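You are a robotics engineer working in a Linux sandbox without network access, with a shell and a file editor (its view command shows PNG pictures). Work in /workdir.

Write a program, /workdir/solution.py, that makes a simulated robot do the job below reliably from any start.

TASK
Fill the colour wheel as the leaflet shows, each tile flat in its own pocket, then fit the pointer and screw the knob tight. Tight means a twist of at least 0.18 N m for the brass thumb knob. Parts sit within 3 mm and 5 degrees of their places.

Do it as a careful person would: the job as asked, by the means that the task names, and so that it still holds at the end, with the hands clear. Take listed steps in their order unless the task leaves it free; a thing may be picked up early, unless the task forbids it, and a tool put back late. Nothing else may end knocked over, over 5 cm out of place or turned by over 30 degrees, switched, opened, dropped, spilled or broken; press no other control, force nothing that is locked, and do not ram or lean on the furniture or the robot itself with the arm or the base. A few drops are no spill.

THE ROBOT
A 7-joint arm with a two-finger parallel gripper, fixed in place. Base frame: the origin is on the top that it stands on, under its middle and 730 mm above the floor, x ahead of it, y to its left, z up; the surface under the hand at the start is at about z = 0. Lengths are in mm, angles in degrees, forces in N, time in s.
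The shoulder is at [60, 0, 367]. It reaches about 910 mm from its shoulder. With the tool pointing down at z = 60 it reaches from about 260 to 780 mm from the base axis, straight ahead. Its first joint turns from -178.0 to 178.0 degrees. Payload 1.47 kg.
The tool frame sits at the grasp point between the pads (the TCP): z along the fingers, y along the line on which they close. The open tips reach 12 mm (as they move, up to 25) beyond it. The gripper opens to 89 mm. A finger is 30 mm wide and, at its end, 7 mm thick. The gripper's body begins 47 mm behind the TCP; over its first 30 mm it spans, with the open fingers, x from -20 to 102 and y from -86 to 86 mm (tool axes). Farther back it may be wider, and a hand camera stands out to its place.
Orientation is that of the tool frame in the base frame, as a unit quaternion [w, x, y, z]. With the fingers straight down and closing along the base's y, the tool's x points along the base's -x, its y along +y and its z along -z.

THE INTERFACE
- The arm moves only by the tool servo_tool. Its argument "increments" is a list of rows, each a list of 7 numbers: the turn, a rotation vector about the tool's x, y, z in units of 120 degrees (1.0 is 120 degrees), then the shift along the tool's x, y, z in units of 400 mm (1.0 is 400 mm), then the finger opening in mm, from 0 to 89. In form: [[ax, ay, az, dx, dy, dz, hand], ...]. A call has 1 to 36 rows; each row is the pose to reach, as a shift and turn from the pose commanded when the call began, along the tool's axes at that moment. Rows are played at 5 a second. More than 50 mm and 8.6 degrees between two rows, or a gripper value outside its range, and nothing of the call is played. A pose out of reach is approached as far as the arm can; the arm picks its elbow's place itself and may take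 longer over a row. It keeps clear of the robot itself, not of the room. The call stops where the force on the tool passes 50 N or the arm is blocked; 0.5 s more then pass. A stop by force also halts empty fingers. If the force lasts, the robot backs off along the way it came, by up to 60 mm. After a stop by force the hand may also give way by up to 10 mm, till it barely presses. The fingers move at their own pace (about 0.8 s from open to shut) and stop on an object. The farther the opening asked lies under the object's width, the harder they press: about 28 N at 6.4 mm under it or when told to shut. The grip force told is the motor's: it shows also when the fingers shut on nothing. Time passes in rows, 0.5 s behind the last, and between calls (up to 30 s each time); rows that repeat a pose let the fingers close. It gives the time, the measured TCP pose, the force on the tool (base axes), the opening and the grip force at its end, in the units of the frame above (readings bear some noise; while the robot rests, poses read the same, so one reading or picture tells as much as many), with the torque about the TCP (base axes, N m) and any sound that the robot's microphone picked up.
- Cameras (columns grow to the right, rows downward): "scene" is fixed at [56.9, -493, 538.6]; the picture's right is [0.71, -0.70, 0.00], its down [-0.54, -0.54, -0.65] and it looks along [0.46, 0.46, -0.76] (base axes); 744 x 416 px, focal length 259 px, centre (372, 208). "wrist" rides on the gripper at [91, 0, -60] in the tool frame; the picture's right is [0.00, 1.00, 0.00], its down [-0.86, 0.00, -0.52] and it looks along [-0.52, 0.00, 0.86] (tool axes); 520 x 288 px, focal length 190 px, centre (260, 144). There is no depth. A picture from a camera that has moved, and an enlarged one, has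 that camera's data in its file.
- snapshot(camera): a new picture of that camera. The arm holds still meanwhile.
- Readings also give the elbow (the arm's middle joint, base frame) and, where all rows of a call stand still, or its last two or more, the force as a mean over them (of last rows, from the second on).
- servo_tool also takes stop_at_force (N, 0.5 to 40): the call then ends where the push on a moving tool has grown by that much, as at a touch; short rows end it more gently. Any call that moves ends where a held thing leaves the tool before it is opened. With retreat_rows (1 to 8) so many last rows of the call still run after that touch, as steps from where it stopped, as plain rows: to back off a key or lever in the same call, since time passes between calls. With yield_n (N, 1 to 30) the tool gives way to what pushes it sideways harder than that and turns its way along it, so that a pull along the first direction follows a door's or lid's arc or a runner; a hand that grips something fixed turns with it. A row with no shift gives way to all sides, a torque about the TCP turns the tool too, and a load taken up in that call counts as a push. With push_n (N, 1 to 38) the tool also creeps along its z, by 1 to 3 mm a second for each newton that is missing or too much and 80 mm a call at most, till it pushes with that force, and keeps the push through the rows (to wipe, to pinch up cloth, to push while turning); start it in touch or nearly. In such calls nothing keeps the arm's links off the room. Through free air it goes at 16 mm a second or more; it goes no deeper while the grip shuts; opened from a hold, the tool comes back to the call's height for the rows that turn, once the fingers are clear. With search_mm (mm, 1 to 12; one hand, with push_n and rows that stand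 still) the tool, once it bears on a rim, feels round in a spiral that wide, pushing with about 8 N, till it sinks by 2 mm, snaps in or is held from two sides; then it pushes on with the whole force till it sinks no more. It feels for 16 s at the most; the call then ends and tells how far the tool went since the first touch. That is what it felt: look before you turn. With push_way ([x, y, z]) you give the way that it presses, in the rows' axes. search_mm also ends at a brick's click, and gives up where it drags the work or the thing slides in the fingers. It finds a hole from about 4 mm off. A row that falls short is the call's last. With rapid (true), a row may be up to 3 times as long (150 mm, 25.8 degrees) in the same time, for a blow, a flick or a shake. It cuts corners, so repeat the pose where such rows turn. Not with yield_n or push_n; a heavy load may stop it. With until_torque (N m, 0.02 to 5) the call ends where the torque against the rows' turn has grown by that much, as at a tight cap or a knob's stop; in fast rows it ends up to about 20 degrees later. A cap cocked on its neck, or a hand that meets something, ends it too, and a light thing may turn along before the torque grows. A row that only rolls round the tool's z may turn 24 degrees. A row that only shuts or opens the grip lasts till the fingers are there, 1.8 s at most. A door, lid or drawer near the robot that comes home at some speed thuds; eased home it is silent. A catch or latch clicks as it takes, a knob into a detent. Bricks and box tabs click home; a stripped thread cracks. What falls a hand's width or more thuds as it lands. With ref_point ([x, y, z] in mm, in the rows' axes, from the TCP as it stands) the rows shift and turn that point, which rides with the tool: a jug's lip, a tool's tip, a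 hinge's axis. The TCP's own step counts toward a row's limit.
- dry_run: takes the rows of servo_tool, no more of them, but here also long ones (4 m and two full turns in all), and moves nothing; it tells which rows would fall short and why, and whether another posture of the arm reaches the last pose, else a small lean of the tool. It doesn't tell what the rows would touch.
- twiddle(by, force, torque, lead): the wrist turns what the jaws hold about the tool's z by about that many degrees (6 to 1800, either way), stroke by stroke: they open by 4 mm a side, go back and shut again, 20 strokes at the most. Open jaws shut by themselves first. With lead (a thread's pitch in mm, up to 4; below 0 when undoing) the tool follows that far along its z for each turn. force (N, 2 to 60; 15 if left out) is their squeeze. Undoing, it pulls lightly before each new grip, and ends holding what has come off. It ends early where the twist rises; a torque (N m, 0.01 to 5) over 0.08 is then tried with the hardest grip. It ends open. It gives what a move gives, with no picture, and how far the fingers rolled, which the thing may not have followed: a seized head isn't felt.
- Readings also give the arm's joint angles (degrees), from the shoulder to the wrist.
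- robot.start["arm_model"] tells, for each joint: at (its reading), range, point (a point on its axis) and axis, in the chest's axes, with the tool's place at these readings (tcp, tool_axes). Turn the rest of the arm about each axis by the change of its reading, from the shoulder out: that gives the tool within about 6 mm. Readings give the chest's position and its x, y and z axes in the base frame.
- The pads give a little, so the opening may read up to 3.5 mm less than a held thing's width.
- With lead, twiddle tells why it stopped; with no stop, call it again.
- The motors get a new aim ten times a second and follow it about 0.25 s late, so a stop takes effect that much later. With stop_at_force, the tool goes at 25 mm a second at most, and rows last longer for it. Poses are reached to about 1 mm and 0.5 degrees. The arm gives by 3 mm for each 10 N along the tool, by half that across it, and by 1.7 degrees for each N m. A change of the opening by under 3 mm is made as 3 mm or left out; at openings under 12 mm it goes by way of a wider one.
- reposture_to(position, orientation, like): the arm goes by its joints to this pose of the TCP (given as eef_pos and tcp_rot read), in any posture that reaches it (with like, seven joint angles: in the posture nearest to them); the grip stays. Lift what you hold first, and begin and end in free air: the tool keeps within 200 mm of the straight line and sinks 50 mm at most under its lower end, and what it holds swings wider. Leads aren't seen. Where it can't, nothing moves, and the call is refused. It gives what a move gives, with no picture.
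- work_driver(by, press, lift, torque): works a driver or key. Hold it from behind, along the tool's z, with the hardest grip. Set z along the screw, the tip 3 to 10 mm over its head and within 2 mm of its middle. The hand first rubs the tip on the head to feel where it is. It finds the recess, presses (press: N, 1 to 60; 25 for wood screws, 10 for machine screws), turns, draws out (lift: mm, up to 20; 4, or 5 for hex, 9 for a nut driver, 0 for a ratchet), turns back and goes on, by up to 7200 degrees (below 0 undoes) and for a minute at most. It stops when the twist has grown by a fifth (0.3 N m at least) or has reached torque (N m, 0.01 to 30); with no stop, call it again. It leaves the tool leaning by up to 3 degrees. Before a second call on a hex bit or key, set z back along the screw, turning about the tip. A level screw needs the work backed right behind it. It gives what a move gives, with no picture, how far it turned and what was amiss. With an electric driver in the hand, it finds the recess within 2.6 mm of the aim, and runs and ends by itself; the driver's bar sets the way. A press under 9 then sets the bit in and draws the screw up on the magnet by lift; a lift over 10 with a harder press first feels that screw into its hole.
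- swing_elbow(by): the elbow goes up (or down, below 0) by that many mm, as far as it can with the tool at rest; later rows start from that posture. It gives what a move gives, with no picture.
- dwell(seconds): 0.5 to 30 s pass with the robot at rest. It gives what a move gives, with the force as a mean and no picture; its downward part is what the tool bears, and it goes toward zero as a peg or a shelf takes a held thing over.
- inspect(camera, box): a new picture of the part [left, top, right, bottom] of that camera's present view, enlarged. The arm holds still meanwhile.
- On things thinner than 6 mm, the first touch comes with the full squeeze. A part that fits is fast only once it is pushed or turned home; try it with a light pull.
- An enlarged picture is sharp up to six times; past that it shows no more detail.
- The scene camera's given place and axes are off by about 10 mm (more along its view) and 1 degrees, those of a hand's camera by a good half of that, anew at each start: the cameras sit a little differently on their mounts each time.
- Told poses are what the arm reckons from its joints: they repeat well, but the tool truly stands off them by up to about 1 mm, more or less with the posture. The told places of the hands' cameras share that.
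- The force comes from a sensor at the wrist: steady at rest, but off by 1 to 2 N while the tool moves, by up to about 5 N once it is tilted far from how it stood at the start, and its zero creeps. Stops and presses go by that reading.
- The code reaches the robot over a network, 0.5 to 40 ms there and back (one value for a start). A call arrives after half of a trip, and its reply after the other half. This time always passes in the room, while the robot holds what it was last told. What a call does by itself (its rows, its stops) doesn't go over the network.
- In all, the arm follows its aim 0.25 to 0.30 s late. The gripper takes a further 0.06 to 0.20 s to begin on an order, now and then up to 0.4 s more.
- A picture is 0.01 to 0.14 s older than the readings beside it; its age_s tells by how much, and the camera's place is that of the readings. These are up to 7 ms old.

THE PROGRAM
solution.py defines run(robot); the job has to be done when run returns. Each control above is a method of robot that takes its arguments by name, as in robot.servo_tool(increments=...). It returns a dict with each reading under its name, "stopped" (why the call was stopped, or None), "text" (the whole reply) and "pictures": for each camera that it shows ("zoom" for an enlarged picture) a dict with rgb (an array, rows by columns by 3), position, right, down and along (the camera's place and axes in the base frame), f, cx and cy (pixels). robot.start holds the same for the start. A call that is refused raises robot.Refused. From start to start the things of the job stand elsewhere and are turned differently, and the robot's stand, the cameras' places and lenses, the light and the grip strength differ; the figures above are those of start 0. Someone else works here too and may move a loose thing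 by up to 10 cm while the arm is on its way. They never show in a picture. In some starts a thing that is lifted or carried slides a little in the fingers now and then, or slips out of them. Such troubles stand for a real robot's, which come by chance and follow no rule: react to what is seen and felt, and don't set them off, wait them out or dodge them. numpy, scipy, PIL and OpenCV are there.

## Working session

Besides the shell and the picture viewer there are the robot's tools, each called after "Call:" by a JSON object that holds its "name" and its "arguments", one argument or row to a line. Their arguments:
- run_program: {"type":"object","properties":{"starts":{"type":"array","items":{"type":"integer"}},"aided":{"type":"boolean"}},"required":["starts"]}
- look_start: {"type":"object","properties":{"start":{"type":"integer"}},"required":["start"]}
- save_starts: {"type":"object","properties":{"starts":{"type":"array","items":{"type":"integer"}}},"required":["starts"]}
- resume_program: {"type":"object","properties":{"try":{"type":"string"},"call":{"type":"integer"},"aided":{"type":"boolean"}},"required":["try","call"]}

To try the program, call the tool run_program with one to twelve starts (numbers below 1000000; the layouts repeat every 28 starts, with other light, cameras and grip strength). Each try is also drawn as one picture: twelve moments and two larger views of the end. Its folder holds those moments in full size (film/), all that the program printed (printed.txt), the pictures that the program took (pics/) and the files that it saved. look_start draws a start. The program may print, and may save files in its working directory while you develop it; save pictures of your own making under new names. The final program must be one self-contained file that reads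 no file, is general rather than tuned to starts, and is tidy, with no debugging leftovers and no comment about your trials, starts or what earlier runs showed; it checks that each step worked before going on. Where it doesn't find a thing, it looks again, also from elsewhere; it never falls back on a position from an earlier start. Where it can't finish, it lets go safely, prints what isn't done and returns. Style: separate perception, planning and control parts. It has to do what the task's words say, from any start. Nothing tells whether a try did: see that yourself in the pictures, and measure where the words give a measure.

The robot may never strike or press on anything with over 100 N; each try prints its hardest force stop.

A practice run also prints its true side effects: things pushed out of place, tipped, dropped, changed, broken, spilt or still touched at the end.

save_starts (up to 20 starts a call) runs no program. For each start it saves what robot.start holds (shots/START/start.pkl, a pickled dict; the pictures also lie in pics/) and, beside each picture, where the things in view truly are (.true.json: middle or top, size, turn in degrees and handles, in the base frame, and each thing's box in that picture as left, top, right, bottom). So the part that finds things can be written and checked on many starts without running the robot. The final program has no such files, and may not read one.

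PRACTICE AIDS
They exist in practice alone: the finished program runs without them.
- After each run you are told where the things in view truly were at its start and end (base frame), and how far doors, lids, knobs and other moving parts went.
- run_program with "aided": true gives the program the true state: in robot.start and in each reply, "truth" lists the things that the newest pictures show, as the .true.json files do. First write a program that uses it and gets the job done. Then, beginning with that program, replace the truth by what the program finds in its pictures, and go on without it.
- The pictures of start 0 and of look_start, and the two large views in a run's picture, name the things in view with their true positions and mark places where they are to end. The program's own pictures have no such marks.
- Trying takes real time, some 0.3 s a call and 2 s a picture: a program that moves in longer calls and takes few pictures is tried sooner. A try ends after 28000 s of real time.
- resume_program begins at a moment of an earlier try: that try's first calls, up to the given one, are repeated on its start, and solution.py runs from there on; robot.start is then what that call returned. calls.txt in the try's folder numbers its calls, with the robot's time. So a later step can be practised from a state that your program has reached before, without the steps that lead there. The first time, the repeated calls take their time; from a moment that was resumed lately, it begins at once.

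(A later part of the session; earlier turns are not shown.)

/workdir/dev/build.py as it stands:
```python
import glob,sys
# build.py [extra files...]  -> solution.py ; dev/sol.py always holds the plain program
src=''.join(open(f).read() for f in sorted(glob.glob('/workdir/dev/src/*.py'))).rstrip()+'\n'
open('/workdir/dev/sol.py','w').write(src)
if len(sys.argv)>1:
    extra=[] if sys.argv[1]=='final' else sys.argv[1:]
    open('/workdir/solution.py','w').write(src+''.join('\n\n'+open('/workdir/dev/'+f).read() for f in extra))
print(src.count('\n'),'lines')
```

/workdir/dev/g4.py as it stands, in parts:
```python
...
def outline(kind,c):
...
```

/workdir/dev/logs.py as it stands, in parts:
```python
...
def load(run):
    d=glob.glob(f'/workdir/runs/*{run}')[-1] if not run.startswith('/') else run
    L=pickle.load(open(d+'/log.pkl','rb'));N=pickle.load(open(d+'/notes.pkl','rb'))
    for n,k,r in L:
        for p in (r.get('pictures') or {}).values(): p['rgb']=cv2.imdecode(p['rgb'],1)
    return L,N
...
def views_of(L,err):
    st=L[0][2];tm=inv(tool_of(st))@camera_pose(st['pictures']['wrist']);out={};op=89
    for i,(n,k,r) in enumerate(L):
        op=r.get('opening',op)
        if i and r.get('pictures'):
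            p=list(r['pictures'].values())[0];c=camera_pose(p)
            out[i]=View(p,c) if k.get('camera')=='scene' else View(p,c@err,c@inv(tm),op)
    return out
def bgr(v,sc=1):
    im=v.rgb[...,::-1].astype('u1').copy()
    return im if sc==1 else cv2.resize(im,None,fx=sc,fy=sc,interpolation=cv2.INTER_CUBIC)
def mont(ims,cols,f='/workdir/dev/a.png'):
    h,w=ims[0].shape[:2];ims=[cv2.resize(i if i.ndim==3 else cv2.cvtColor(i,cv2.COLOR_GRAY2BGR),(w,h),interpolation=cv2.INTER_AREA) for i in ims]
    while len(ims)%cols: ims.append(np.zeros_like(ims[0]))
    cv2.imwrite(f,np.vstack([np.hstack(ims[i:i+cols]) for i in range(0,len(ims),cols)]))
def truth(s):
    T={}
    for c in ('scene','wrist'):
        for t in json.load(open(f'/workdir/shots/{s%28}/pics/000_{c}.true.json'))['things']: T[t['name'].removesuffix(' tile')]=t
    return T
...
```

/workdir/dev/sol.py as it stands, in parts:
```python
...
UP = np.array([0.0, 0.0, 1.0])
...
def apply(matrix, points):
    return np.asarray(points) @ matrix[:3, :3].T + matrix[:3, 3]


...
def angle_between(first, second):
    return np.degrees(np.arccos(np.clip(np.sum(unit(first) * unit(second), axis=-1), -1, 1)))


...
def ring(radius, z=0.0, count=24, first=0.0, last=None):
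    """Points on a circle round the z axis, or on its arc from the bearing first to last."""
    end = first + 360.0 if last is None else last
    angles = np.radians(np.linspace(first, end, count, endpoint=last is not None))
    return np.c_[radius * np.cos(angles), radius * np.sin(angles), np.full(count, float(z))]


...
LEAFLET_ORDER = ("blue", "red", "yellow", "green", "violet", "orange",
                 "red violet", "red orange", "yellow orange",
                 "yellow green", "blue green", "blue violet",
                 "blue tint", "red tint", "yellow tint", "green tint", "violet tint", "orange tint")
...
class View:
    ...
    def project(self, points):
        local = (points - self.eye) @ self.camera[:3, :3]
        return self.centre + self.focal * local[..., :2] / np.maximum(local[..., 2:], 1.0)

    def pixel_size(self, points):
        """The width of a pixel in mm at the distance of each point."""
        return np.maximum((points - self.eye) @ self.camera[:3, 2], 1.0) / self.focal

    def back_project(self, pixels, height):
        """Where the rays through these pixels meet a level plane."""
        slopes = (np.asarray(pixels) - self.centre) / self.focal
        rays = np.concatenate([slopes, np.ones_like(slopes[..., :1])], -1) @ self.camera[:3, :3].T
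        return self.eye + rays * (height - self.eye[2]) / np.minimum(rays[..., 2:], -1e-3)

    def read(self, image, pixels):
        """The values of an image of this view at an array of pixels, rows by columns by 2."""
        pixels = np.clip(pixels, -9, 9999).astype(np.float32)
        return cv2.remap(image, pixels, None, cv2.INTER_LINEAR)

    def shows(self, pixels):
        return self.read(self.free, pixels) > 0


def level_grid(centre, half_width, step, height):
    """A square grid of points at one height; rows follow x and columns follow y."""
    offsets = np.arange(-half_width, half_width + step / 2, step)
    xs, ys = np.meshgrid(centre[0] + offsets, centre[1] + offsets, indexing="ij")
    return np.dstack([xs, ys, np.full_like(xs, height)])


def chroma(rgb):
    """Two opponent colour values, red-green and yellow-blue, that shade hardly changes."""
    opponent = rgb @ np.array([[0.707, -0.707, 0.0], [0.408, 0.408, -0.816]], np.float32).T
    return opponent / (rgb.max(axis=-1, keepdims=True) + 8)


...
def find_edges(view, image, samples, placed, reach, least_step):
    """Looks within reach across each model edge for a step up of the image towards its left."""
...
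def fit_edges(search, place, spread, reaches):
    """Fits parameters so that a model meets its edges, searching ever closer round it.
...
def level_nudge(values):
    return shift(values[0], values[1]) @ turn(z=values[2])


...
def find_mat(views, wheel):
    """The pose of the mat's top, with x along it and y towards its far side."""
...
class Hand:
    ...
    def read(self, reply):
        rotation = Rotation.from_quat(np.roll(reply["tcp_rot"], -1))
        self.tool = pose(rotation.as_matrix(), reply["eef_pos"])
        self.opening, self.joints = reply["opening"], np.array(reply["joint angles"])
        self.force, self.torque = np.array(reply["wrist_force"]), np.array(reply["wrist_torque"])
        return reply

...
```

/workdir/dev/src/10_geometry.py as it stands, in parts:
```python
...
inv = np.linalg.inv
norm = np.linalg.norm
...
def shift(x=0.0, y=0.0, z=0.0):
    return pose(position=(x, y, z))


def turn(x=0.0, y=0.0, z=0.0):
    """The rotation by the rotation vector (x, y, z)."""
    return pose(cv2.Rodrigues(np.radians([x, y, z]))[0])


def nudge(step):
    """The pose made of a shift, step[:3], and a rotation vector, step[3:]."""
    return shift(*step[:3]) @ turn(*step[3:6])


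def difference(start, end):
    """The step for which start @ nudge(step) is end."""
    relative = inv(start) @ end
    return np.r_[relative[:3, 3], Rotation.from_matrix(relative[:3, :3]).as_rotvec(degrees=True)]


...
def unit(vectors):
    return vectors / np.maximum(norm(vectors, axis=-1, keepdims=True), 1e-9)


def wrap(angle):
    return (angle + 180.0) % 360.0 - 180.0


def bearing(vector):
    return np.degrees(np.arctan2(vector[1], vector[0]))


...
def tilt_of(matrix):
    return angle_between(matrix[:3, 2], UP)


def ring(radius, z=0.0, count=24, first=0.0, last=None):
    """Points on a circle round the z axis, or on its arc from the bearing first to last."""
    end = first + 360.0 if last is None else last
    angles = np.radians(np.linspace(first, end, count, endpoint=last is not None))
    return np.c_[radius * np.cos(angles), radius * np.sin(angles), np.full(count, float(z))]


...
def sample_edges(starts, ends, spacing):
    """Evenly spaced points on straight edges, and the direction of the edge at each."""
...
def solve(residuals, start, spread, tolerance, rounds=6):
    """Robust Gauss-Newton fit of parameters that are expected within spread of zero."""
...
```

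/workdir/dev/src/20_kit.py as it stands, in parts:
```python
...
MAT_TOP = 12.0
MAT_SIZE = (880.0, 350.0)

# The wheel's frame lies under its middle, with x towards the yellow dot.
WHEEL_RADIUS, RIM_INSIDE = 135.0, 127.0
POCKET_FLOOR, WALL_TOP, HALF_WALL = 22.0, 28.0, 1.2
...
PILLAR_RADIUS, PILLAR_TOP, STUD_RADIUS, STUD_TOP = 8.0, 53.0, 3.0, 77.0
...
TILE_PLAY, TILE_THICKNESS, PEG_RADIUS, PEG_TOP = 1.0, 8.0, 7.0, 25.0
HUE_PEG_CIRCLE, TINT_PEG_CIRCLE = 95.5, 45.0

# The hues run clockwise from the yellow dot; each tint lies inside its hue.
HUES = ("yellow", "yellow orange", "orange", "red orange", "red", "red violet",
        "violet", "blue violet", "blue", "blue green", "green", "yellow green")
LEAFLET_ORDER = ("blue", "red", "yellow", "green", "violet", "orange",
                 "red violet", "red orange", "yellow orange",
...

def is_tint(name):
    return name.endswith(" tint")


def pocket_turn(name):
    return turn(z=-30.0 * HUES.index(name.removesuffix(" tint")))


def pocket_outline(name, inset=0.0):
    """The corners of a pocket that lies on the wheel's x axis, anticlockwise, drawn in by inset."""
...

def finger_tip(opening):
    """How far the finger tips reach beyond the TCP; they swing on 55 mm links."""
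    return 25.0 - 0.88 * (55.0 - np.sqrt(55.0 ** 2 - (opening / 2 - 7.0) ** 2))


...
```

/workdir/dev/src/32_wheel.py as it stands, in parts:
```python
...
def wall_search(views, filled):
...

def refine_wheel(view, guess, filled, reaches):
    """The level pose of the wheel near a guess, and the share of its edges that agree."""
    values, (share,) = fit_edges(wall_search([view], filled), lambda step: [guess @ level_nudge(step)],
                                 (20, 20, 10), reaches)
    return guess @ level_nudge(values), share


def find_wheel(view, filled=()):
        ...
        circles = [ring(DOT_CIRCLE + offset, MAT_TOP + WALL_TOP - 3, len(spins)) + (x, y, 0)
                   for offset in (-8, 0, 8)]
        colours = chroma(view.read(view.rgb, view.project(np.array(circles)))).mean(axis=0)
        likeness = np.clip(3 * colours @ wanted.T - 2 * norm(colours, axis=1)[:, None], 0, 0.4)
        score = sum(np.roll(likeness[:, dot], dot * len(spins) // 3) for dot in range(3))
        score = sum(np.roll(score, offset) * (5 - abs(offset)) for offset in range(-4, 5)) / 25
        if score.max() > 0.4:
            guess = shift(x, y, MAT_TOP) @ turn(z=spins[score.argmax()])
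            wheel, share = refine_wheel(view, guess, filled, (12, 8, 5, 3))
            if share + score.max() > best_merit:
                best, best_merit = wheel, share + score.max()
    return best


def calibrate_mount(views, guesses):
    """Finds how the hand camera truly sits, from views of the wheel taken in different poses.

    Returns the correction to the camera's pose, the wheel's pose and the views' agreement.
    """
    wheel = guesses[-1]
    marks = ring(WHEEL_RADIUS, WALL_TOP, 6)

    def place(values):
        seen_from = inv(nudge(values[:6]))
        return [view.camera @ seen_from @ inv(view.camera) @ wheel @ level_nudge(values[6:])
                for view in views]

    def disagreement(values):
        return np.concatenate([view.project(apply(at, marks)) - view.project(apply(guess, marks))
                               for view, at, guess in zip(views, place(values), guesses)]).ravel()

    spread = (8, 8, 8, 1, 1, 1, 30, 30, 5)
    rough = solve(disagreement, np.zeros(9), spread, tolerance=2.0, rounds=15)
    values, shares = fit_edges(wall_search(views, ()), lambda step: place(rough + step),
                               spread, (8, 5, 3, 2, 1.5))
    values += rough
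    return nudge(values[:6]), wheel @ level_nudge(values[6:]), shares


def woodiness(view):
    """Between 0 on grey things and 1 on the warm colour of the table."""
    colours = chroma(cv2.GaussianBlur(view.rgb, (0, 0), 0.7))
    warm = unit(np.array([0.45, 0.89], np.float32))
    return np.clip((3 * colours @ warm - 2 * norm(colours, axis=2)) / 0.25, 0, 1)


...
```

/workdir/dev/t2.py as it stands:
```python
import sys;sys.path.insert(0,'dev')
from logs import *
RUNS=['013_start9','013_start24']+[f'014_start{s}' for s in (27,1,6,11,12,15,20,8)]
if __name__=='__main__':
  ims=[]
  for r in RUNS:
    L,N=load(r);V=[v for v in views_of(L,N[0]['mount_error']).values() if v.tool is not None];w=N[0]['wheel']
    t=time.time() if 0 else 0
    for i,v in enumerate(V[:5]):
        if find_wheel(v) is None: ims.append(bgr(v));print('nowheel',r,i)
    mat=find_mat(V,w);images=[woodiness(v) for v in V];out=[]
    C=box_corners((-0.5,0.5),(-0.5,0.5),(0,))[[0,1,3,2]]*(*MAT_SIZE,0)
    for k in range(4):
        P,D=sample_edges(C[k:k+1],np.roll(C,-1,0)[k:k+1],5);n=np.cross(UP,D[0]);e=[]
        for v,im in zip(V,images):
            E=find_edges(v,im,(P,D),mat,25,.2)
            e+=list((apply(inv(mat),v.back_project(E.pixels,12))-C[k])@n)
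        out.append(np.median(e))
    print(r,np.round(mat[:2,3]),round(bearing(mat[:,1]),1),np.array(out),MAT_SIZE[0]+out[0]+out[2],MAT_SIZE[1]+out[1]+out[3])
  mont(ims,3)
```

View /workdir/dev/a.png

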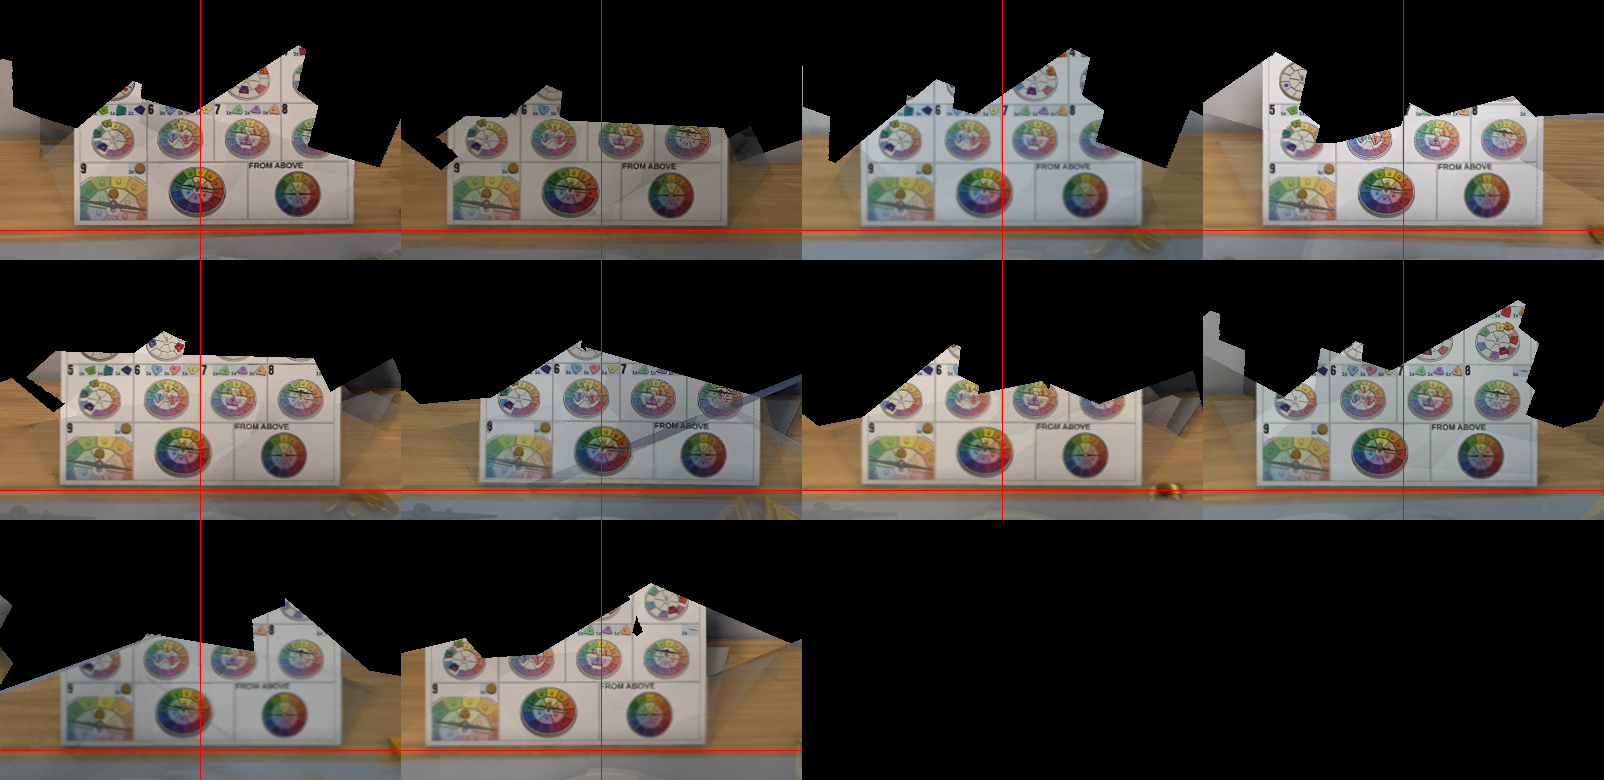

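```bash
cd /workdir; cat > dev/t4.py <<'E'
import sys;sys.path.insert(0,'dev')
from logs import *
from t2 import RUNS
import matplotlib;matplotlib.use('Agg');import matplotlib.pyplot as plt
D=[]
for r in RUNS:
    L,N=load(r);V=[v for v in views_of(L,N[0]['mount_error']).values() if v.tool is not None];mat=find_mat(V,N[0]['wheel']);T=truth(int(r.split('start')[1]))
    for v in V:
        def col(P):
            px=v.project(P)[None];s=v.shows(px)[0]
            return (np.median(v.read(v.rgb,px)[0][s],0),s.mean()) if s.any() else (None,0)
        g=level_grid((0,0),420,10,0).reshape(-1,3);m=g[(abs(g[:,1])<165)&(abs(g[:,0])>150)];wd=g[(g[:,1]<-190)&(g[:,1]>-300)]
        cm,sm=col(apply(mat,m));W=apply(mat,wd)-(0,0,12);W=W[(W[:,0]>250)|(abs(W[:,1])>330)]
        if sm<.1: continue
        cw,sw=col(W) if len(W) else (None,0)
        if sw>.2: D.append((r,'wood',cw,cm))
        for n,t in T.items():
            if n not in LEAFLET_ORDER: continue
            c=np.array(t['centre'])+(0,0,-4.5)
            if angle_between(v.eye-c,UP)>45: continue
            k,s=col(np.vstack([ring(q) for q in (8,12,16)])+c)
            if s==1: D.append((r,n,k,cm))
pickle.dump(D,open('dev/cols.pkl','wb'))
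fig,ax=plt.subplots(1,2,figsize=(18,9))
for n in LEAFLET_ORDER+('wood',):
    A=np.array([d[2] for d in D if d[1]==n]);M=np.array([d[3] for d in D if d[1]==n])
    if not len(A): print(n,'none');continue
    B=A/M*M.mean(1,keepdims=True)
    for a,X in zip(ax,(A,B)):
        c=chroma(X.astype('f4'));a.scatter(c[:,0],c[:,1],c=np.clip(np.median(A,0)/255,0,1)[None],s=14,edgecolors='k',linewidths=.2);a.text(*np.median(c,0),n)
    print(n,len(A),np.round(np.median(A/M*120,0)),np.round(np.percentile(A.max(1)/M.mean(1),[5,50,95]),2))
M=np.array([d[3] for d in D]);c=chroma(M.astype('f4'));ax[0].scatter(c[:,0],c[:,1],c='gray',s=8);print(np.median(M,0))
plt.tight_layout();plt.savefig('dev/a.png',dpi=85)
E
python dev/t4.py
```

```text
Traceback (most recent call last):
  File "/workdir/dev/t4.py", line 4, in <module>
    import matplotlib;matplotlib.use('Agg');import matplotlib.pyplot as plt
    ^^^^^^^^^^^^^^^^^
ModuleNotFoundError: No module named 'matplotlib'
```

View /workdir/dev/a.png

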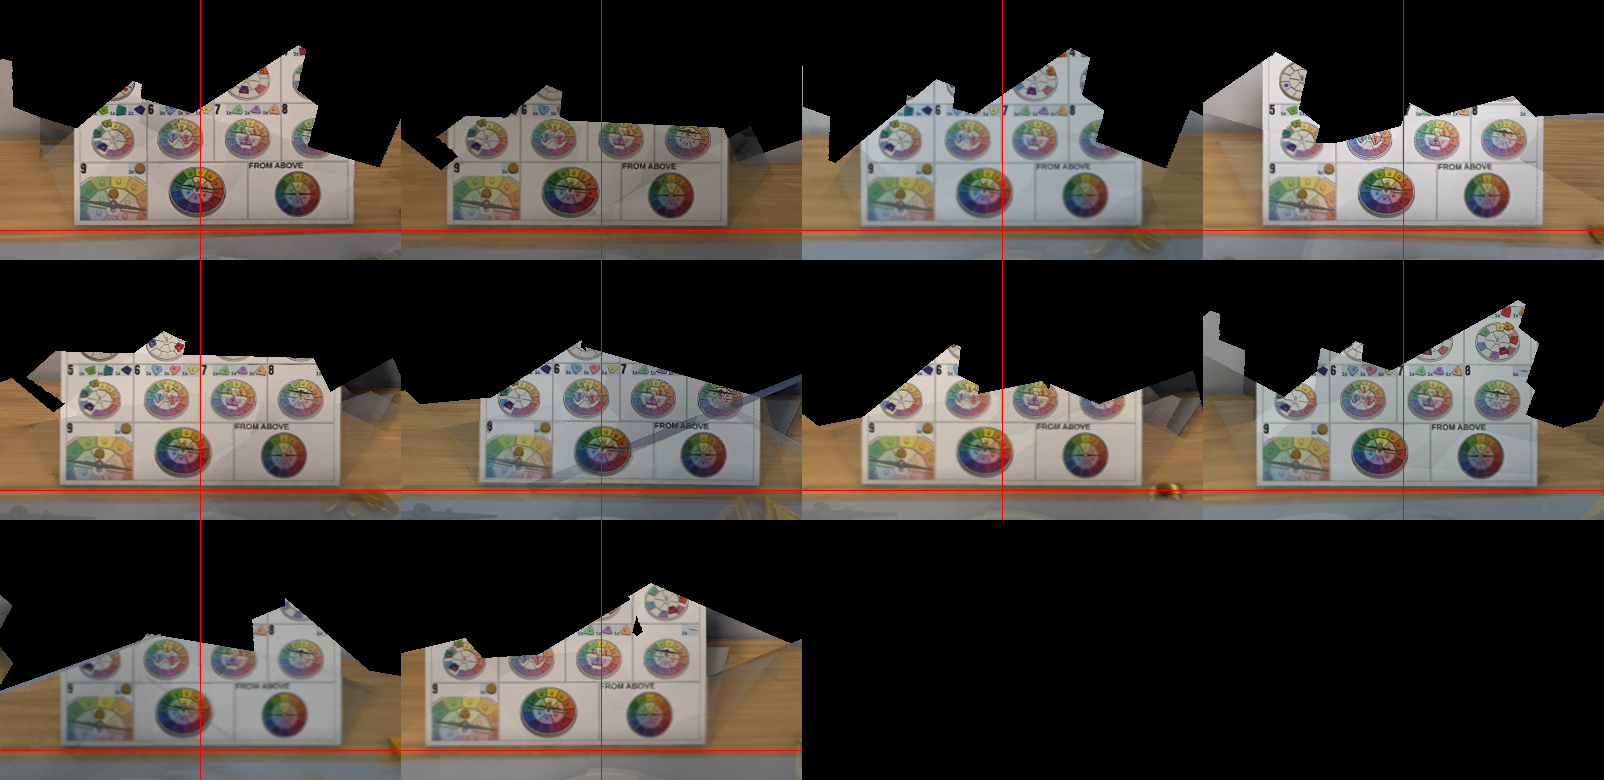

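```bash
cd /workdir; python - <<'E'
s=open('dev/t4.py').read()
s=s.replace("import matplotlib;matplotlib.use('Agg');import matplotlib.pyplot as plt\n","")
s=s[:s.index("fig,ax")]+'''
ax=[np.full((800,800,3),255,'u1') for _ in range(2)]
def pl(a,c,col,n=None):
    for p in c: cv2.circle(a,(int(400+p[0]*560),int(400-p[1]*560)),2,[int(v) for v in col[::-1]],-1)
    if n: p=np.median(c,0);cv2.putText(a,n,(int(405+p[0]*560),int(400-p[1]*560)),0,.4,(0,0,0))
for n in LEAFLET_ORDER+('wood',):
    A=np.array([d[2] for d in D if d[1]==n]);M=np.array([d[3] for d in D if d[1]==n])
    if not len(A): print(n,'none');continue
    B=A/M*M.mean(1,keepdims=True)
    for a,X in zip(ax,(A,B)): pl(a,chroma(X.astype('f4')),np.median(A,0) if n!='wood' else np.array([90,60,0]),n)
    print(n,len(A),np.round(np.median(A/M*120,0)),np.round(np.percentile(A.max(1)/M.mean(1),[5,50,95]),2))
M=np.array([d[3] for d in D]);pl(ax[0],chroma(M.astype('f4')),np.array([120]*3));print(np.median(M,0))
cv2.imwrite('dev/a.png',np.hstack(ax))
'''
open('dev/t4.py','w').write(s)
E
python dev/t4.py && echo done
```

```text
blue 23 [ 66.  94. 165.] [1.13 1.38 1.56]
red 42 [161.  51.  51.] [0.99 1.33 1.56]
yellow 25 [214. 195.  42.] [1.49 1.84 1.98]
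green 15 [49. 92. 56.] [0.61 0.77 0.97]
violet 29 [103.  52. 126.] [0.86 1.06 1.27]
orange 19 [210. 113.  49.] [1.38 1.74 1.95]
red violet 34 [138.  43.  89.] [0.83 1.09 1.34]
red orange 17 [182.  73.  50.] [1.34 1.55 1.73]
yellow orange 20 [172. 121.  30.] [1.19 1.43 1.73]
yellow green 13 [ 95. 127.  34.] [0.87 1.06 1.18]
blue green 13 [ 35. 104. 107.] [0.75 0.96 1.06]
blue violet 16 [ 69.  65. 110.] [0.74 0.95 1.13]
blue tint none
red tint 28 [162. 109. 117.] [1.09 1.38 1.88]
yellow tint 26 [189. 176. 120.] [1.36 1.58 1.74]
green tint none
violet tint 1 [149. 125. 169.] [1.46 1.46 1.46]
orange tint 37 [183. 144. 105.] [1.21 1.51 2.  ]
wood 69 [178. 143.  91.] [1.21 1.5  1.76]
[112.36 111.17 113.82]
done
```

View /workdir/dev/a.png

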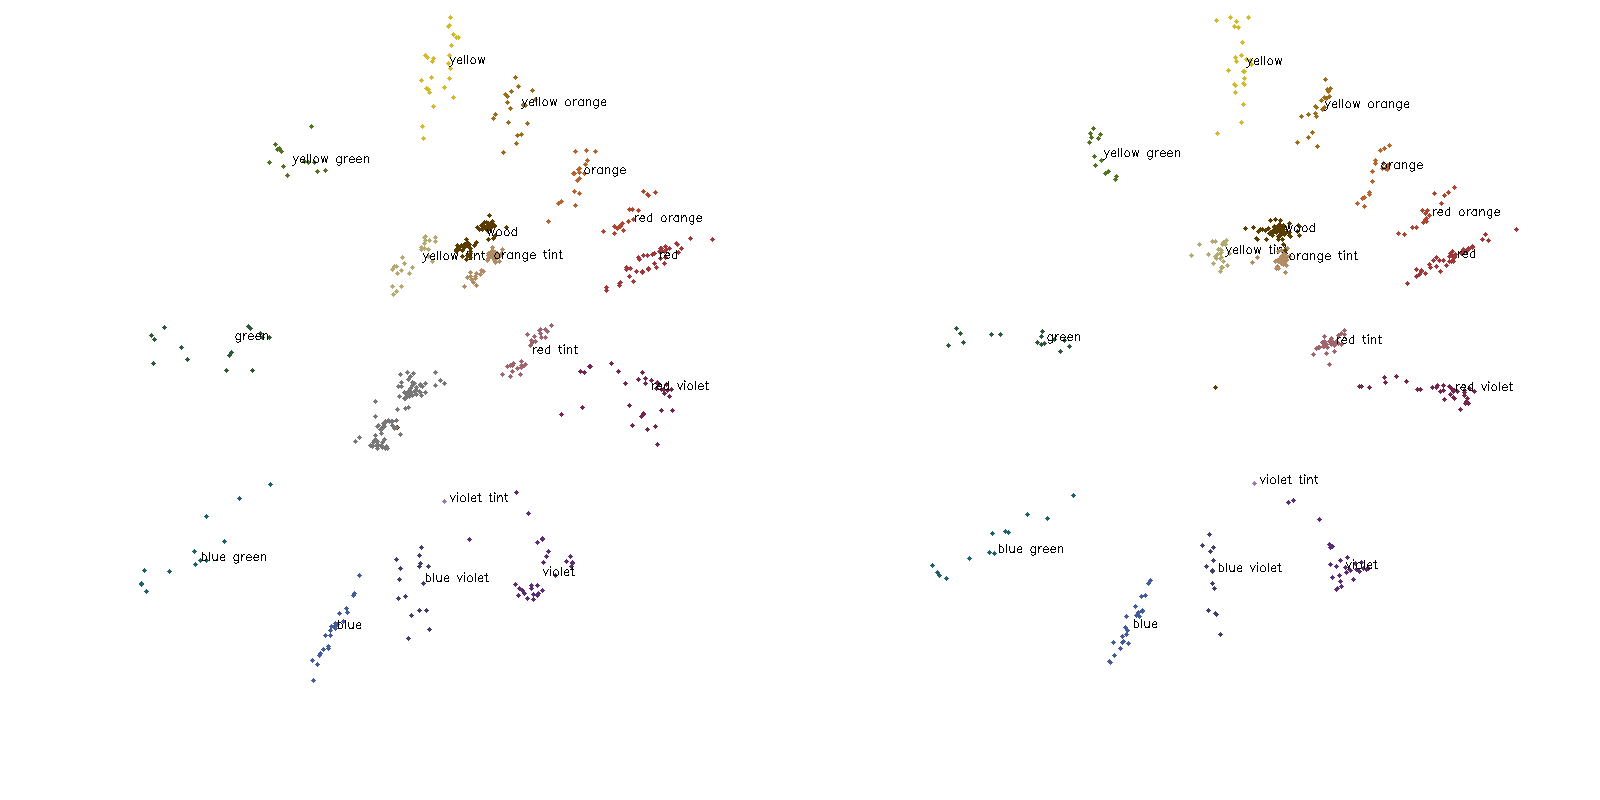

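```bash
cd /workdir; cat > dev/t5.py <<'E'
import sys;sys.path.insert(0,'dev')
from logs import *
from t2 import RUNS
D=pickle.load(open('dev/cols.pkl','rb'))
for r in RUNS:
    M=np.unique(np.array([d[3] for d in D if d[0]==r]),axis=0);c=chroma(M.astype('f4'));print(r,c.mean(0).round(3)*100,c.std(0).round(3)*100)
for s in range(28):
    print(s,[(n,int(t['foot_top_z'][0]),t['tilt']) for n,t in truth(s).items() if n in('orange tint','yellow tint') and t['foot_top_z'][0]<10],end=' ')
L,N=load('014_start27');V=list(views_of(L,N[0]['mount_error']).values());ims=[]
for v in V[5:]:
    u=v.project(np.array([858,282,21.]))
    if 0<u[0]<520 and 0<u[1]<288 and v.tool is not None:
        crop=cv2.getRectSubPix(v.rgb,(130,90),tuple(u));c=chroma(cv2.GaussianBlur(crop,(0,0),1))
        ims+=[cv2.resize(a,None,fx=4,fy=4,interpolation=cv2.INTER_CUBIC) for a in (crop[...,::-1].astype('u1'),np.clip((c[...,0]-.12)*900+128,0,255).astype('u1'),np.clip((c[...,1]-.25)*900+128,0,255).astype('u1'))]
mont(ims,3)
E
python dev/t5.py
```

```text
013_start9 [3.2 3. ] [1.7 1.1]
013_start24 [2.  2.5] [2.2 1.2]
014_start27 [-4.4 -7.2] [1.7 1.2]
014_start1 [-1.  -4.1] [1.3 1.3]
014_start6 [3.1 1.7] [2.3 0.7]
014_start11 [-2.8 -8. ] [1.2 0.7]
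014_start12 [2.1 2.6] [0.6 1.3]
014_start15 [-4.1 -4.7] [1.4 2. ]
014_start20 [-2.  -3.7] [1.5 1.1]
014_start8 [2.2 1.1] [1.2 0.8]
0 [] 1 [] 2 [] 3 [] 4 [] 5 [] 6 [] 7 [] 8 [] 9 [] 10 [] 11 [] 12 [] 13 [] 14 [] 15 [] 16 [] 17 [] 18 [] 19 [] 20 [] 21 [] 22 [] 23 [] 24 [] 25 [] 26 [] 27 [('orange tint', -1, 22)] 
```

View /workdir/dev/a.png

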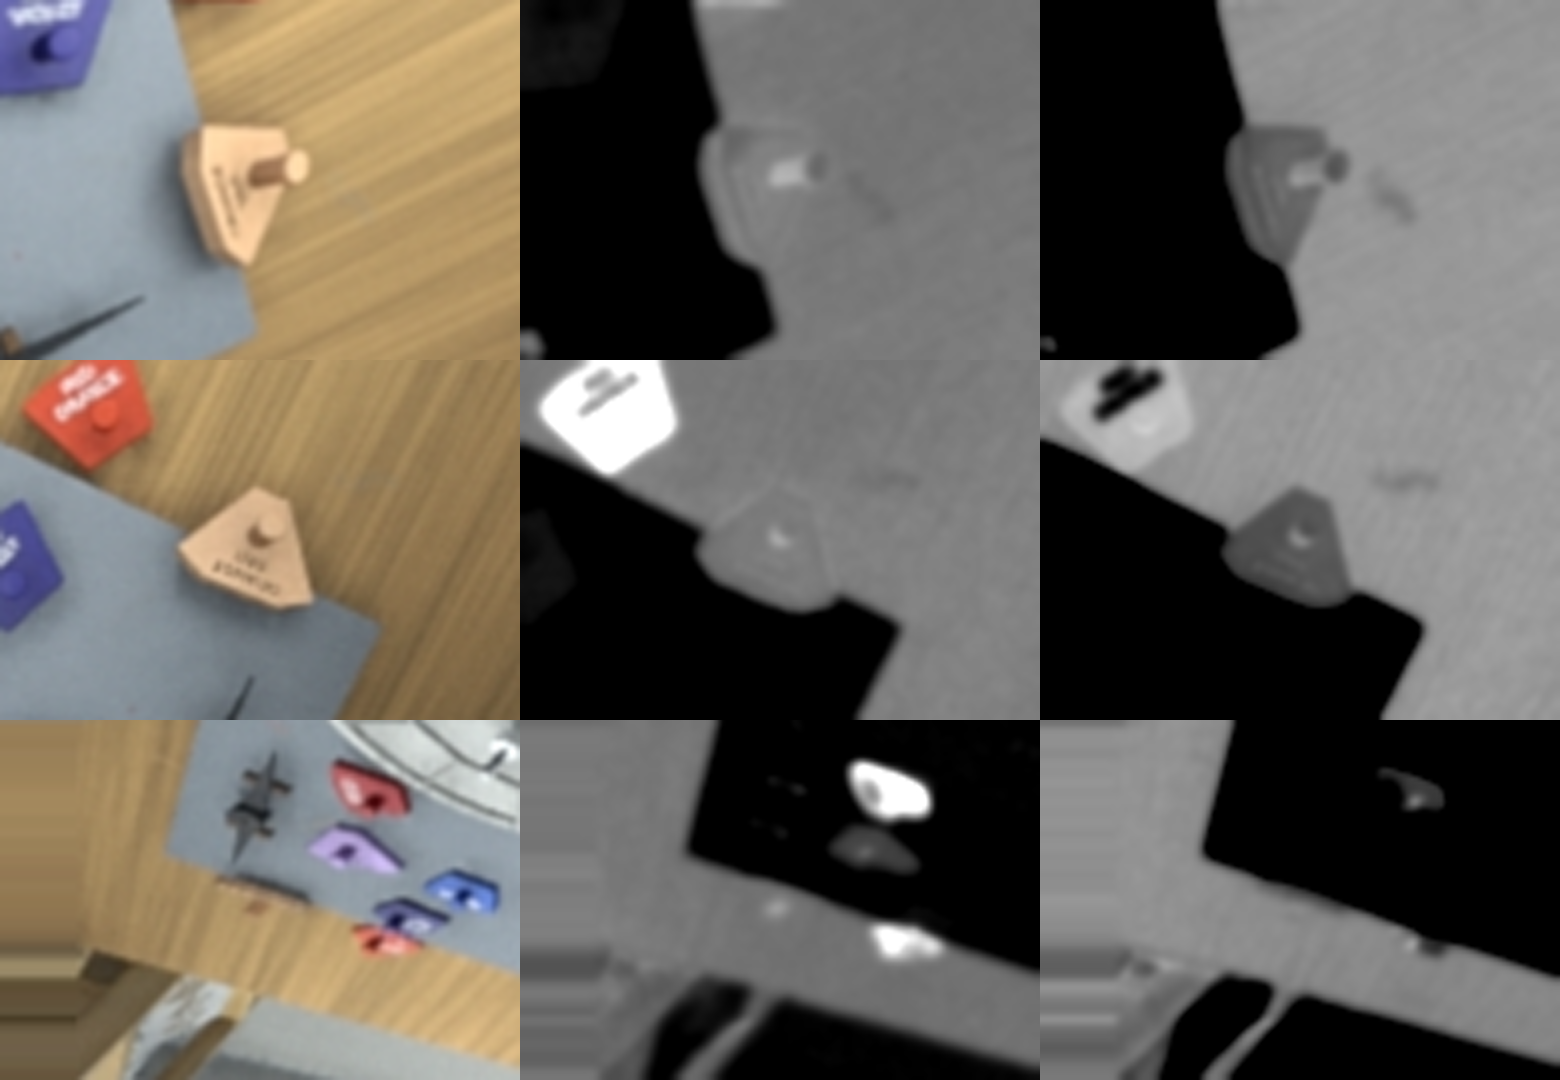

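```bash
cd /workdir/dev/src && python - <<'E'
p='20_kit.py';s=open(p).read()
s=s.replace('''MAT_SIZE = (880.0, 350.0)
''','''MAT_SIZE = (880.0, 350.0)
LEAFLET_SIZE, LEAFLET_LEAN, LEAFLET_FOOT = (420.0, 297.0), 60.0, 7.0
''')
s=s.replace('''HUE_PEG_CIRCLE, TINT_PEG_CIRCLE = 95.5, 45.0
''','''HUE_PEG_CIRCLE, TINT_PEG_CIRCLE = 95.5, 45.0

# The frames of the pointer and the knob lie under their bores.
HUB_RADIUS, HUB_HEIGHT, BLADE_LENGTH, BLADE_THICKNESS = 12.0, 12.0, 100.0, 4.0
KNOB_RADIUS, KNOB_HEIGHT, STEM_RADIUS, STEM_HEIGHT = 15.0, 20.0, 8.0, 8.0
''')
a=s.index('LEAFLET_ORDER =');b=s.index('def is_tint')
s=s[:a]+'''# The tiles in the leaflet's order, with their colours in light that shows the mat as grey 120.
TILE_COLOURS = {
    "blue": (66, 94, 165), "red": (161, 51, 51), "yellow": (214, 195, 42),
    "green": (45, 94, 53), "violet": (103, 52, 126), "orange": (210, 113, 49),
    "red violet": (138, 43, 89), "red orange": (182, 73, 50), "yellow orange": (172, 121, 30),
    "yellow green": (95, 127, 34), "blue green": (35, 104, 107), "blue violet": (69, 65, 110),
    "blue tint": (125, 148, 180), "red tint": (162, 109, 117), "yellow tint": (189, 176, 120),
    "green tint": (115, 158, 122), "violet tint": (152, 125, 172), "orange tint": (183, 144, 105),
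}


'''+s[b:]
s=s.replace('''def finger_tip(''','''def peg_circle(name):
    return TINT_PEG_CIRCLE if is_tint(name) else HUE_PEG_CIRCLE


def seat_of(name):
    """Where a part belongs, in the wheel's frame."""
    if name == "pointer":
        return shift(z=PILLAR_TOP) @ turn(z=90)
    if name == "knob":
        return shift(z=PILLAR_TOP + HUB_HEIGHT)
    return pocket_turn(name) @ shift(peg_circle(name), 0, POCKET_FLOOR)


def prism(outline, bottom, top):
    return np.vstack([outline + (0, 0, bottom), outline + (0, 0, top)])


def convex_pieces(name):
    """The corners of the convex pieces that make up a part, in its own frame."""
    if name == "pointer":
        half = np.array([(HUB_RADIUS, 6.5, 0), (90, 1.0, 0), (BLADE_LENGTH - 2, 0.3, 0)])
        blade = np.vstack([half * (x, y, 1) for x in (-1, 1) for y in (-1, 1)])
        return [prism(blade, 0, BLADE_THICKNESS), prism(ring(HUB_RADIUS), 0.3, HUB_HEIGHT - 0.3)]
    if name == "knob":
        return [prism(ring(KNOB_RADIUS), STEM_HEIGHT + 0.7, KNOB_HEIGHT - 0.7),
                prism(ring(STEM_RADIUS), 0, STEM_HEIGHT)]
    plate = pocket_outline(name, TILE_PLAY) - (peg_circle(name), 0, 0)
    return [prism(plate, 0.3, TILE_THICKNESS - 0.3),
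            prism(ring(PEG_RADIUS - 0.3, count=16), TILE_THICKNESS, PEG_TOP - 0.5)]


def finger_tip(''')
open(p,'w').write(s)

p='32_wheel.py';s=open(p).read()
s=s.replace("in LEAFLET_ORDER","in TILE_COLOURS")
s=s.replace('''def refine_wheel(view, guess, filled, reaches):
    """The level pose of the wheel near a guess, and the share of its edges that agree."""
    values, (share,) = fit_edges(wall_search([view], filled), lambda step: [guess @ level_nudge(step)],
                                 (20, 20, 10), reaches)
    return guess @ level_nudge(values), share
''','''def refine_wheel(view, guess, filled, reaches, spread=(20, 20, 0.01, 0.01, 0.01, 10)):
    """The pose of the wheel near a guess, and the share of its edges that agree."""
    values, (share,) = fit_edges(wall_search([view], filled), lambda step: [guess @ nudge(step)],
                                 spread, reaches)
    return guess @ nudge(values), share
''')
s=s.replace("refine_wheel(view, guess, filled, (12, 8, 5, 3))","refine_wheel(view, guess, filled, (14, 10, 7, 5, 3), (20, 20, 8, 1, 1, 10))")
s=s.replace("    wheel = guesses[-1]\n","    wheel = laid_flat(guesses[-1], MAT_TOP)\n")
s=s.rstrip()+'''


def find_leaflet(views, mat):
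    """The pose of the middle of the leaflet's lower edge, or None if it is not seen clearly."""
    images = [woodiness(view) for view in views]
    half, lean = LEAFLET_SIZE[0] / 2, shift(z=LEAFLET_FOOT) @ turn(x=LEAFLET_LEAN)
    corners = np.array([(half, 70, 0), (half, 0, 0), (-half, 0, 0), (-half, 70, 0)], float)
    border = sample_edges(corners[:-1], corners[1:], 5.0)

    def search(poses, reach):
        return [find_edges(view, image, border, at, reach, 0.2)
                for view, image, at in zip(views, images, poses)]

    def merit(foot):
        found = search([foot @ lean] * len(views), 12)
        ends = sum(np.sum(np.abs(edges.points[:, 0]) > half - 1) for edges in found)
        return 3 * ends + sum(len(edges.points) for edges in found)

    foot = max((mat @ shift(x, MAT_SIZE[1] / 2 + y, -MAT_TOP)
                for x in range(-160, 161, 20) for y in (20, 45, 70)), key=merit)
    values, shares = fit_edges(search, lambda step: [foot @ level_nudge(step) @ lean] * len(views),
                               (20, 20, 5), (20, 12, 8, 6))
    return foot @ level_nudge(values) @ lean if max(shares) > 0.6 else None


'''
open(p,'w').write(s)
p='10_geometry.py';s=open(p).read()
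s=s.replace('''def ring(''','''def laid_flat(matrix, height):
    """The level pose at this height that has the same place and heading."""
    return shift(*matrix[:2, 3], height) @ turn(z=bearing(matrix[:, 0]))


def ring(''')
open(p,'w').write(s)
E
cat > 34_parts.py <<'E'
# ======================================================================================
# Perception: the loose parts
# ======================================================================================

COMPASS = ring(1.0, count=32)[:, :2]


class Palette:
    """Tells colours apart in the light at hand, by taking the mat for grey."""

    def __init__(self, views, mat):
        self.mat = mat
        spots = level_grid((0, 0), 420, 12, 0).reshape(-1, 3)
        spots = apply(mat, spots[np.abs(spots[:, 1]) < MAT_SIZE[1] / 2 - 15])[None]
        seen = np.vstack([view.read(view.rgb, view.project(spots))[view.shows(view.project(spots))]
                          for view in views])
        darker = seen[seen.min(axis=1) < np.percentile(seen.min(axis=1), 55)]
        self.gains = 1 / np.median(darker / darker.mean(axis=1, keepdims=True), axis=0)

    def colours(self, view, blur):
        return chroma(cv2.GaussianBlur(view.rgb, (0, 0), blur) * self.gains)

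    def wood(self, view, colours):
        """The colour that the table has in this view."""
        usual = np.array([0.11, 0.29], np.float32)
        pixels = np.dstack(np.meshgrid(*(np.arange(0, size, 4) for size in colours.shape[1::-1])))
        beyond = (np.abs(apply(inv(self.mat), view.back_project(pixels, 0))[..., :2])
                  - np.array(MAT_SIZE) / 2).max(axis=2)
        picked = colours[::4, ::4][(beyond > 10) & (beyond < 200)]
        picked = picked[norm(picked - usual, axis=1) < 0.09]
        return np.median(picked, axis=0) if len(picked) > 200 else usual + 0.02


@dataclass
class Blob:
    """A patch of a view that may be a part."""
    view: View
    outline: np.ndarray
    colour: np.ndarray
    place: np.ndarray
    area: float

    def extents(self):
        """How far the patch reaches in each direction, and where nothing hides its end."""
        reach = self.outline @ COMPASS.T
        ends = self.outline[reach.argmax(axis=0)]
        clear = self.view.shows(ends[:, None] + 2.5 * COMPASS[::4]).all(axis=1)
        return reach.max(axis=0) + 0.5, clear


def blobs_of(view, mask, colours, least_area, most_area, height=MAT_TOP + 6):
    """The patches of a mask whose convex hulls have a fitting area in square mm."""
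    blobs = []
    for contour in cv2.findContours(mask & view.free, cv2.RETR_LIST, cv2.CHAIN_APPROX_NONE)[0]:
        hull = cv2.convexHull(contour)[:, 0].astype(float)
        if len(contour) < 20 or cv2.contourArea(contour, oriented=True) > 0:
            continue
        ground = view.back_project(hull, height)
        area = cv2.contourArea(ground[:, :2].astype(np.float32))
        if least_area < area < most_area:
            inside = cv2.drawContours(np.zeros_like(mask), [contour], 0, 1, -1) & mask
            blobs.append(Blob(view, hull, np.median(colours[inside > 0], axis=0),
                              view.back_project((hull.min(axis=0) + hull.max(axis=0)) / 2, height), area))
    return blobs


def disc(view, diameter):
    """A round kernel of about this many mm on the table in the middle of the view."""
    size = diameter / view.pixel_size(view.back_project(view.centre * 0 + np.array(view.free.shape[::-1]) / 2, MAT_TOP))
    return cv2.getStructuringElement(cv2.MORPH_ELLIPSE, (int(np.clip(size, 2, 41)) | 1,) * 2)


def tile_blobs(view, palette):
    """Patches of one hue that are neither mat nor table."""
    colours = palette.colours(view, 0.8)
    strength = norm(colours, axis=2)
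    hue_change = np.hypot(*(np.cross(np.dstack([colours, 0 * strength]), np.dstack([slope, 0 * strength]))[..., 2]
                            for slope in np.gradient(colours, axis=(0, 1)))) / (strength + 0.05)
    mask = ((strength > 0.11) & (norm(colours - palette.wood(view, colours), axis=2) > 0.04)
            & (hue_change < 0.035)).astype(np.uint8)
    mask = cv2.morphologyEx(mask, cv2.MORPH_OPEN, disc(view, 4))
    return blobs_of(view, mask, colours, 900, 5000)


def brassiness(view, palette, blur):
    """Positive where the colour is a deeper or greener yellow than the table's."""
    colours = palette.colours(view, blur)
    wood = palette.wood(view, colours)
    beyond = (colours - wood) @ unit(np.array([-0.35, 1.0], np.float32)) - 0.055
    return np.minimum(beyond, colours[..., 1] - 0.8 * np.abs(colours[..., 0])), colours


def knob_blobs(view, palette):
    brass, colours = brassiness(view, palette, 0.8)
    mask = cv2.morphologyEx((brass > 0).astype(np.uint8), cv2.MORPH_CLOSE, disc(view, 3))
    return blobs_of(view, cv2.morphologyEx(mask, cv2.MORPH_OPEN, disc(view, 5)), colours, 350, 1500)


def darkness(view):
    return -np.log(view.rgb.max(axis=2) + 12)


def pointer_blobs(view, palette):
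    """Long thin patches that are much darker than what lies round them."""
    dark = cv2.morphologyEx(cv2.GaussianBlur(darkness(view), (0, 0), 0.7), cv2.MORPH_TOPHAT, disc(view, 45))
    colours = palette.colours(view, 0.8)
    mask = ((dark > 0.3) & (colours @ (0.6, 0.8) < 0.13)).astype(np.uint8)
    return blobs_of(view, mask, colours, 1200, 6000, MAT_TOP + 10)


def fit_outline(name, blobs, turns, tilt_spread):
    """The pose at which a part best fills the outlines of its patches, and the misfit in mm."""
    corners = np.vstack(convex_pieces(name))
    middle = corners.mean(axis=0)
    extents = [blob.extents() for blob in blobs]

    def misses(points):
        return [((blob.view.project(points) @ COMPASS[clear].T).max(axis=-2) - reach[clear])
                * blob.view.pixel_size(blob.place) for blob, (reach, clear) in zip(blobs, extents)]

    def cost(errors, tilt):
        return np.log1p(errors ** 2).mean(axis=-1) + 0.03 * (tilt / tilt_spread) ** 2

    anchor = np.mean([blob.place for blob in blobs], axis=0)
    rough = misses((corners - middle) @ turns[:, :3, :3].transpose(0, 2, 1) + anchor)
    rough = [errors - errors @ COMPASS[clear] @ np.linalg.pinv(COMPASS[clear])
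             for errors, (_, clear) in zip(rough, extents)]
    results = []
    for index in np.argsort(cost(np.hstack(rough), angle_between(turns[:, :3, 2], UP)))[:4]:
        def placed(values):
            return shift(*anchor) @ nudge(values) @ turns[index] @ shift(*-middle)

        def residuals(values):
            return np.concatenate(misses(apply(placed(values), corners)))

        values = solve(residuals, np.zeros(6), (30, 30, 6 * len(blobs) ** 2, tilt_spread, tilt_spread, 20), 1.5, 8)
        results.append((cost(residuals(values), tilt_of(placed(values))), index, values, placed(values)))
    best = min(results, key=lambda result: result[0])
    return best[3], float(np.sqrt(np.expm1(best[0])))


def lying_turns(tilts, spin_step):
    """Orientations with the given tilts in all directions, and all spins."""
    axes = [point for tilt in tilts for point in ring(tilt, count=1 if tilt == 0 else 12)]
    return np.array([turn(*axis) @ turn(z=spin) for axis in axes for spin in range(0, 360, spin_step)])


FLAT_TURNS = lying_turns((0,), 10)
TILE_TURNS = lying_turns((0, 20), 10)
KNOB_TURNS = lying_turns((0, 20, 40, 60, 90, 180), 360)


def colour_misfit(name, colour):
    """How unlike a tile's paint a colour is; gloss may make it paler, but keeps its hue."""
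    paint = chroma(np.array(TILE_COLOURS[name], np.float32))
    off_hue = np.radians(wrap(bearing(colour) - bearing(paint))) * norm(colour) / 0.02
    off_strength = np.log(norm(colour) / norm(paint)) / 0.22
    return float(np.hypot(off_hue, off_strength))


E
cd /workdir; python dev/build.py; cat > dev/t6.py <<'E'
import sys,time;sys.path.insert(0,'dev')
from logs import *
from t2 import RUNS
ims=[];C={}
for r in RUNS:
    L,N=load(r);V=[v for v in views_of(L,N[0]['mount_error']).values() if v.tool is not None];mat=find_mat(V[:5],N[0]['wheel']);T=truth(int(r.split('start')[1]))
    t=time.time();lf=find_leaflet(V[:5],mat);pal=Palette(V[:5],mat)
    print(r,None if lf is None else difference(mat,lf@turn(x=-60)),pal.gains,round(time.time()-t,2))
    for j,v in enumerate(V[5:]):
        im=bgr(v)
        for f,col in ((tile_blobs,(0,255,0)),(knob_blobs,(255,0,255)),(pointer_blobs,(255,255,0))):
            for b in f(v,pal):
                cv2.polylines(im,[b.outline.astype('i4')],True,col)
                if f is tile_blobs:
                    n=min(TILE_COLOURS,key=lambda n:colour_misfit(n,b.colour));cv2.putText(im,''.join(w[0] for w in n.split())+'%.1f'%colour_misfit(n,b.colour),b.outline.max(0).astype(int),0,.35,(255,255,255))
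        if r in sys.argv[1:]: ims.append(im)
mont(ims,3)
E
python dev/t6.py 014_start27 013_start24 014_start11 014_start12
```

```text
1018 lines
013_start9 [ 21.67 196.43  -5.     0.    -0.    -1.28] [nan nan nan] 0.35
013_start24 [-20.44 203.59  -5.    -0.    -0.    -0.41] [0.99 1.   1.01] 0.32
014_start27 [ -0.58 196.29  -5.     0.     0.     0.  ] [1.09 0.99 0.93] 0.26
014_start1 [108.56 200.3   -5.    -0.    -0.     0.89] [1.03 1.01 0.96] 0.32
014_start6 [  0.99 198.31  -5.    -0.     0.     0.04] [0.98 1.01 1.01] 0.32
014_start11 [ 26.22 200.46  -5.    -0.     0.    -0.03] [1.08 1.01 0.93] 0.54
014_start12 [  0.07 197.73  -5.     0.     0.    -0.04] [0.98 1.   1.02] 0.31
014_start15 [-11.26 196.67  -5.     0.    -0.    -1.68] [1.07 0.99 0.94] 0.27
014_start20 [ -0.13 196.4   -5.     0.     0.     0.04] [1.05 1.   0.96] 0.25
014_start8 [-53.05 193.31  -5.     0.    -0.    -0.18] [1. 1. 1.] 0.32/workdir/dev/sol.py:557: RuntimeWarning: invalid value encountered in divide
  self.gains = 1 / np.median(darker / darker.mean(axis=1, keepdims=True), axis=0)
```

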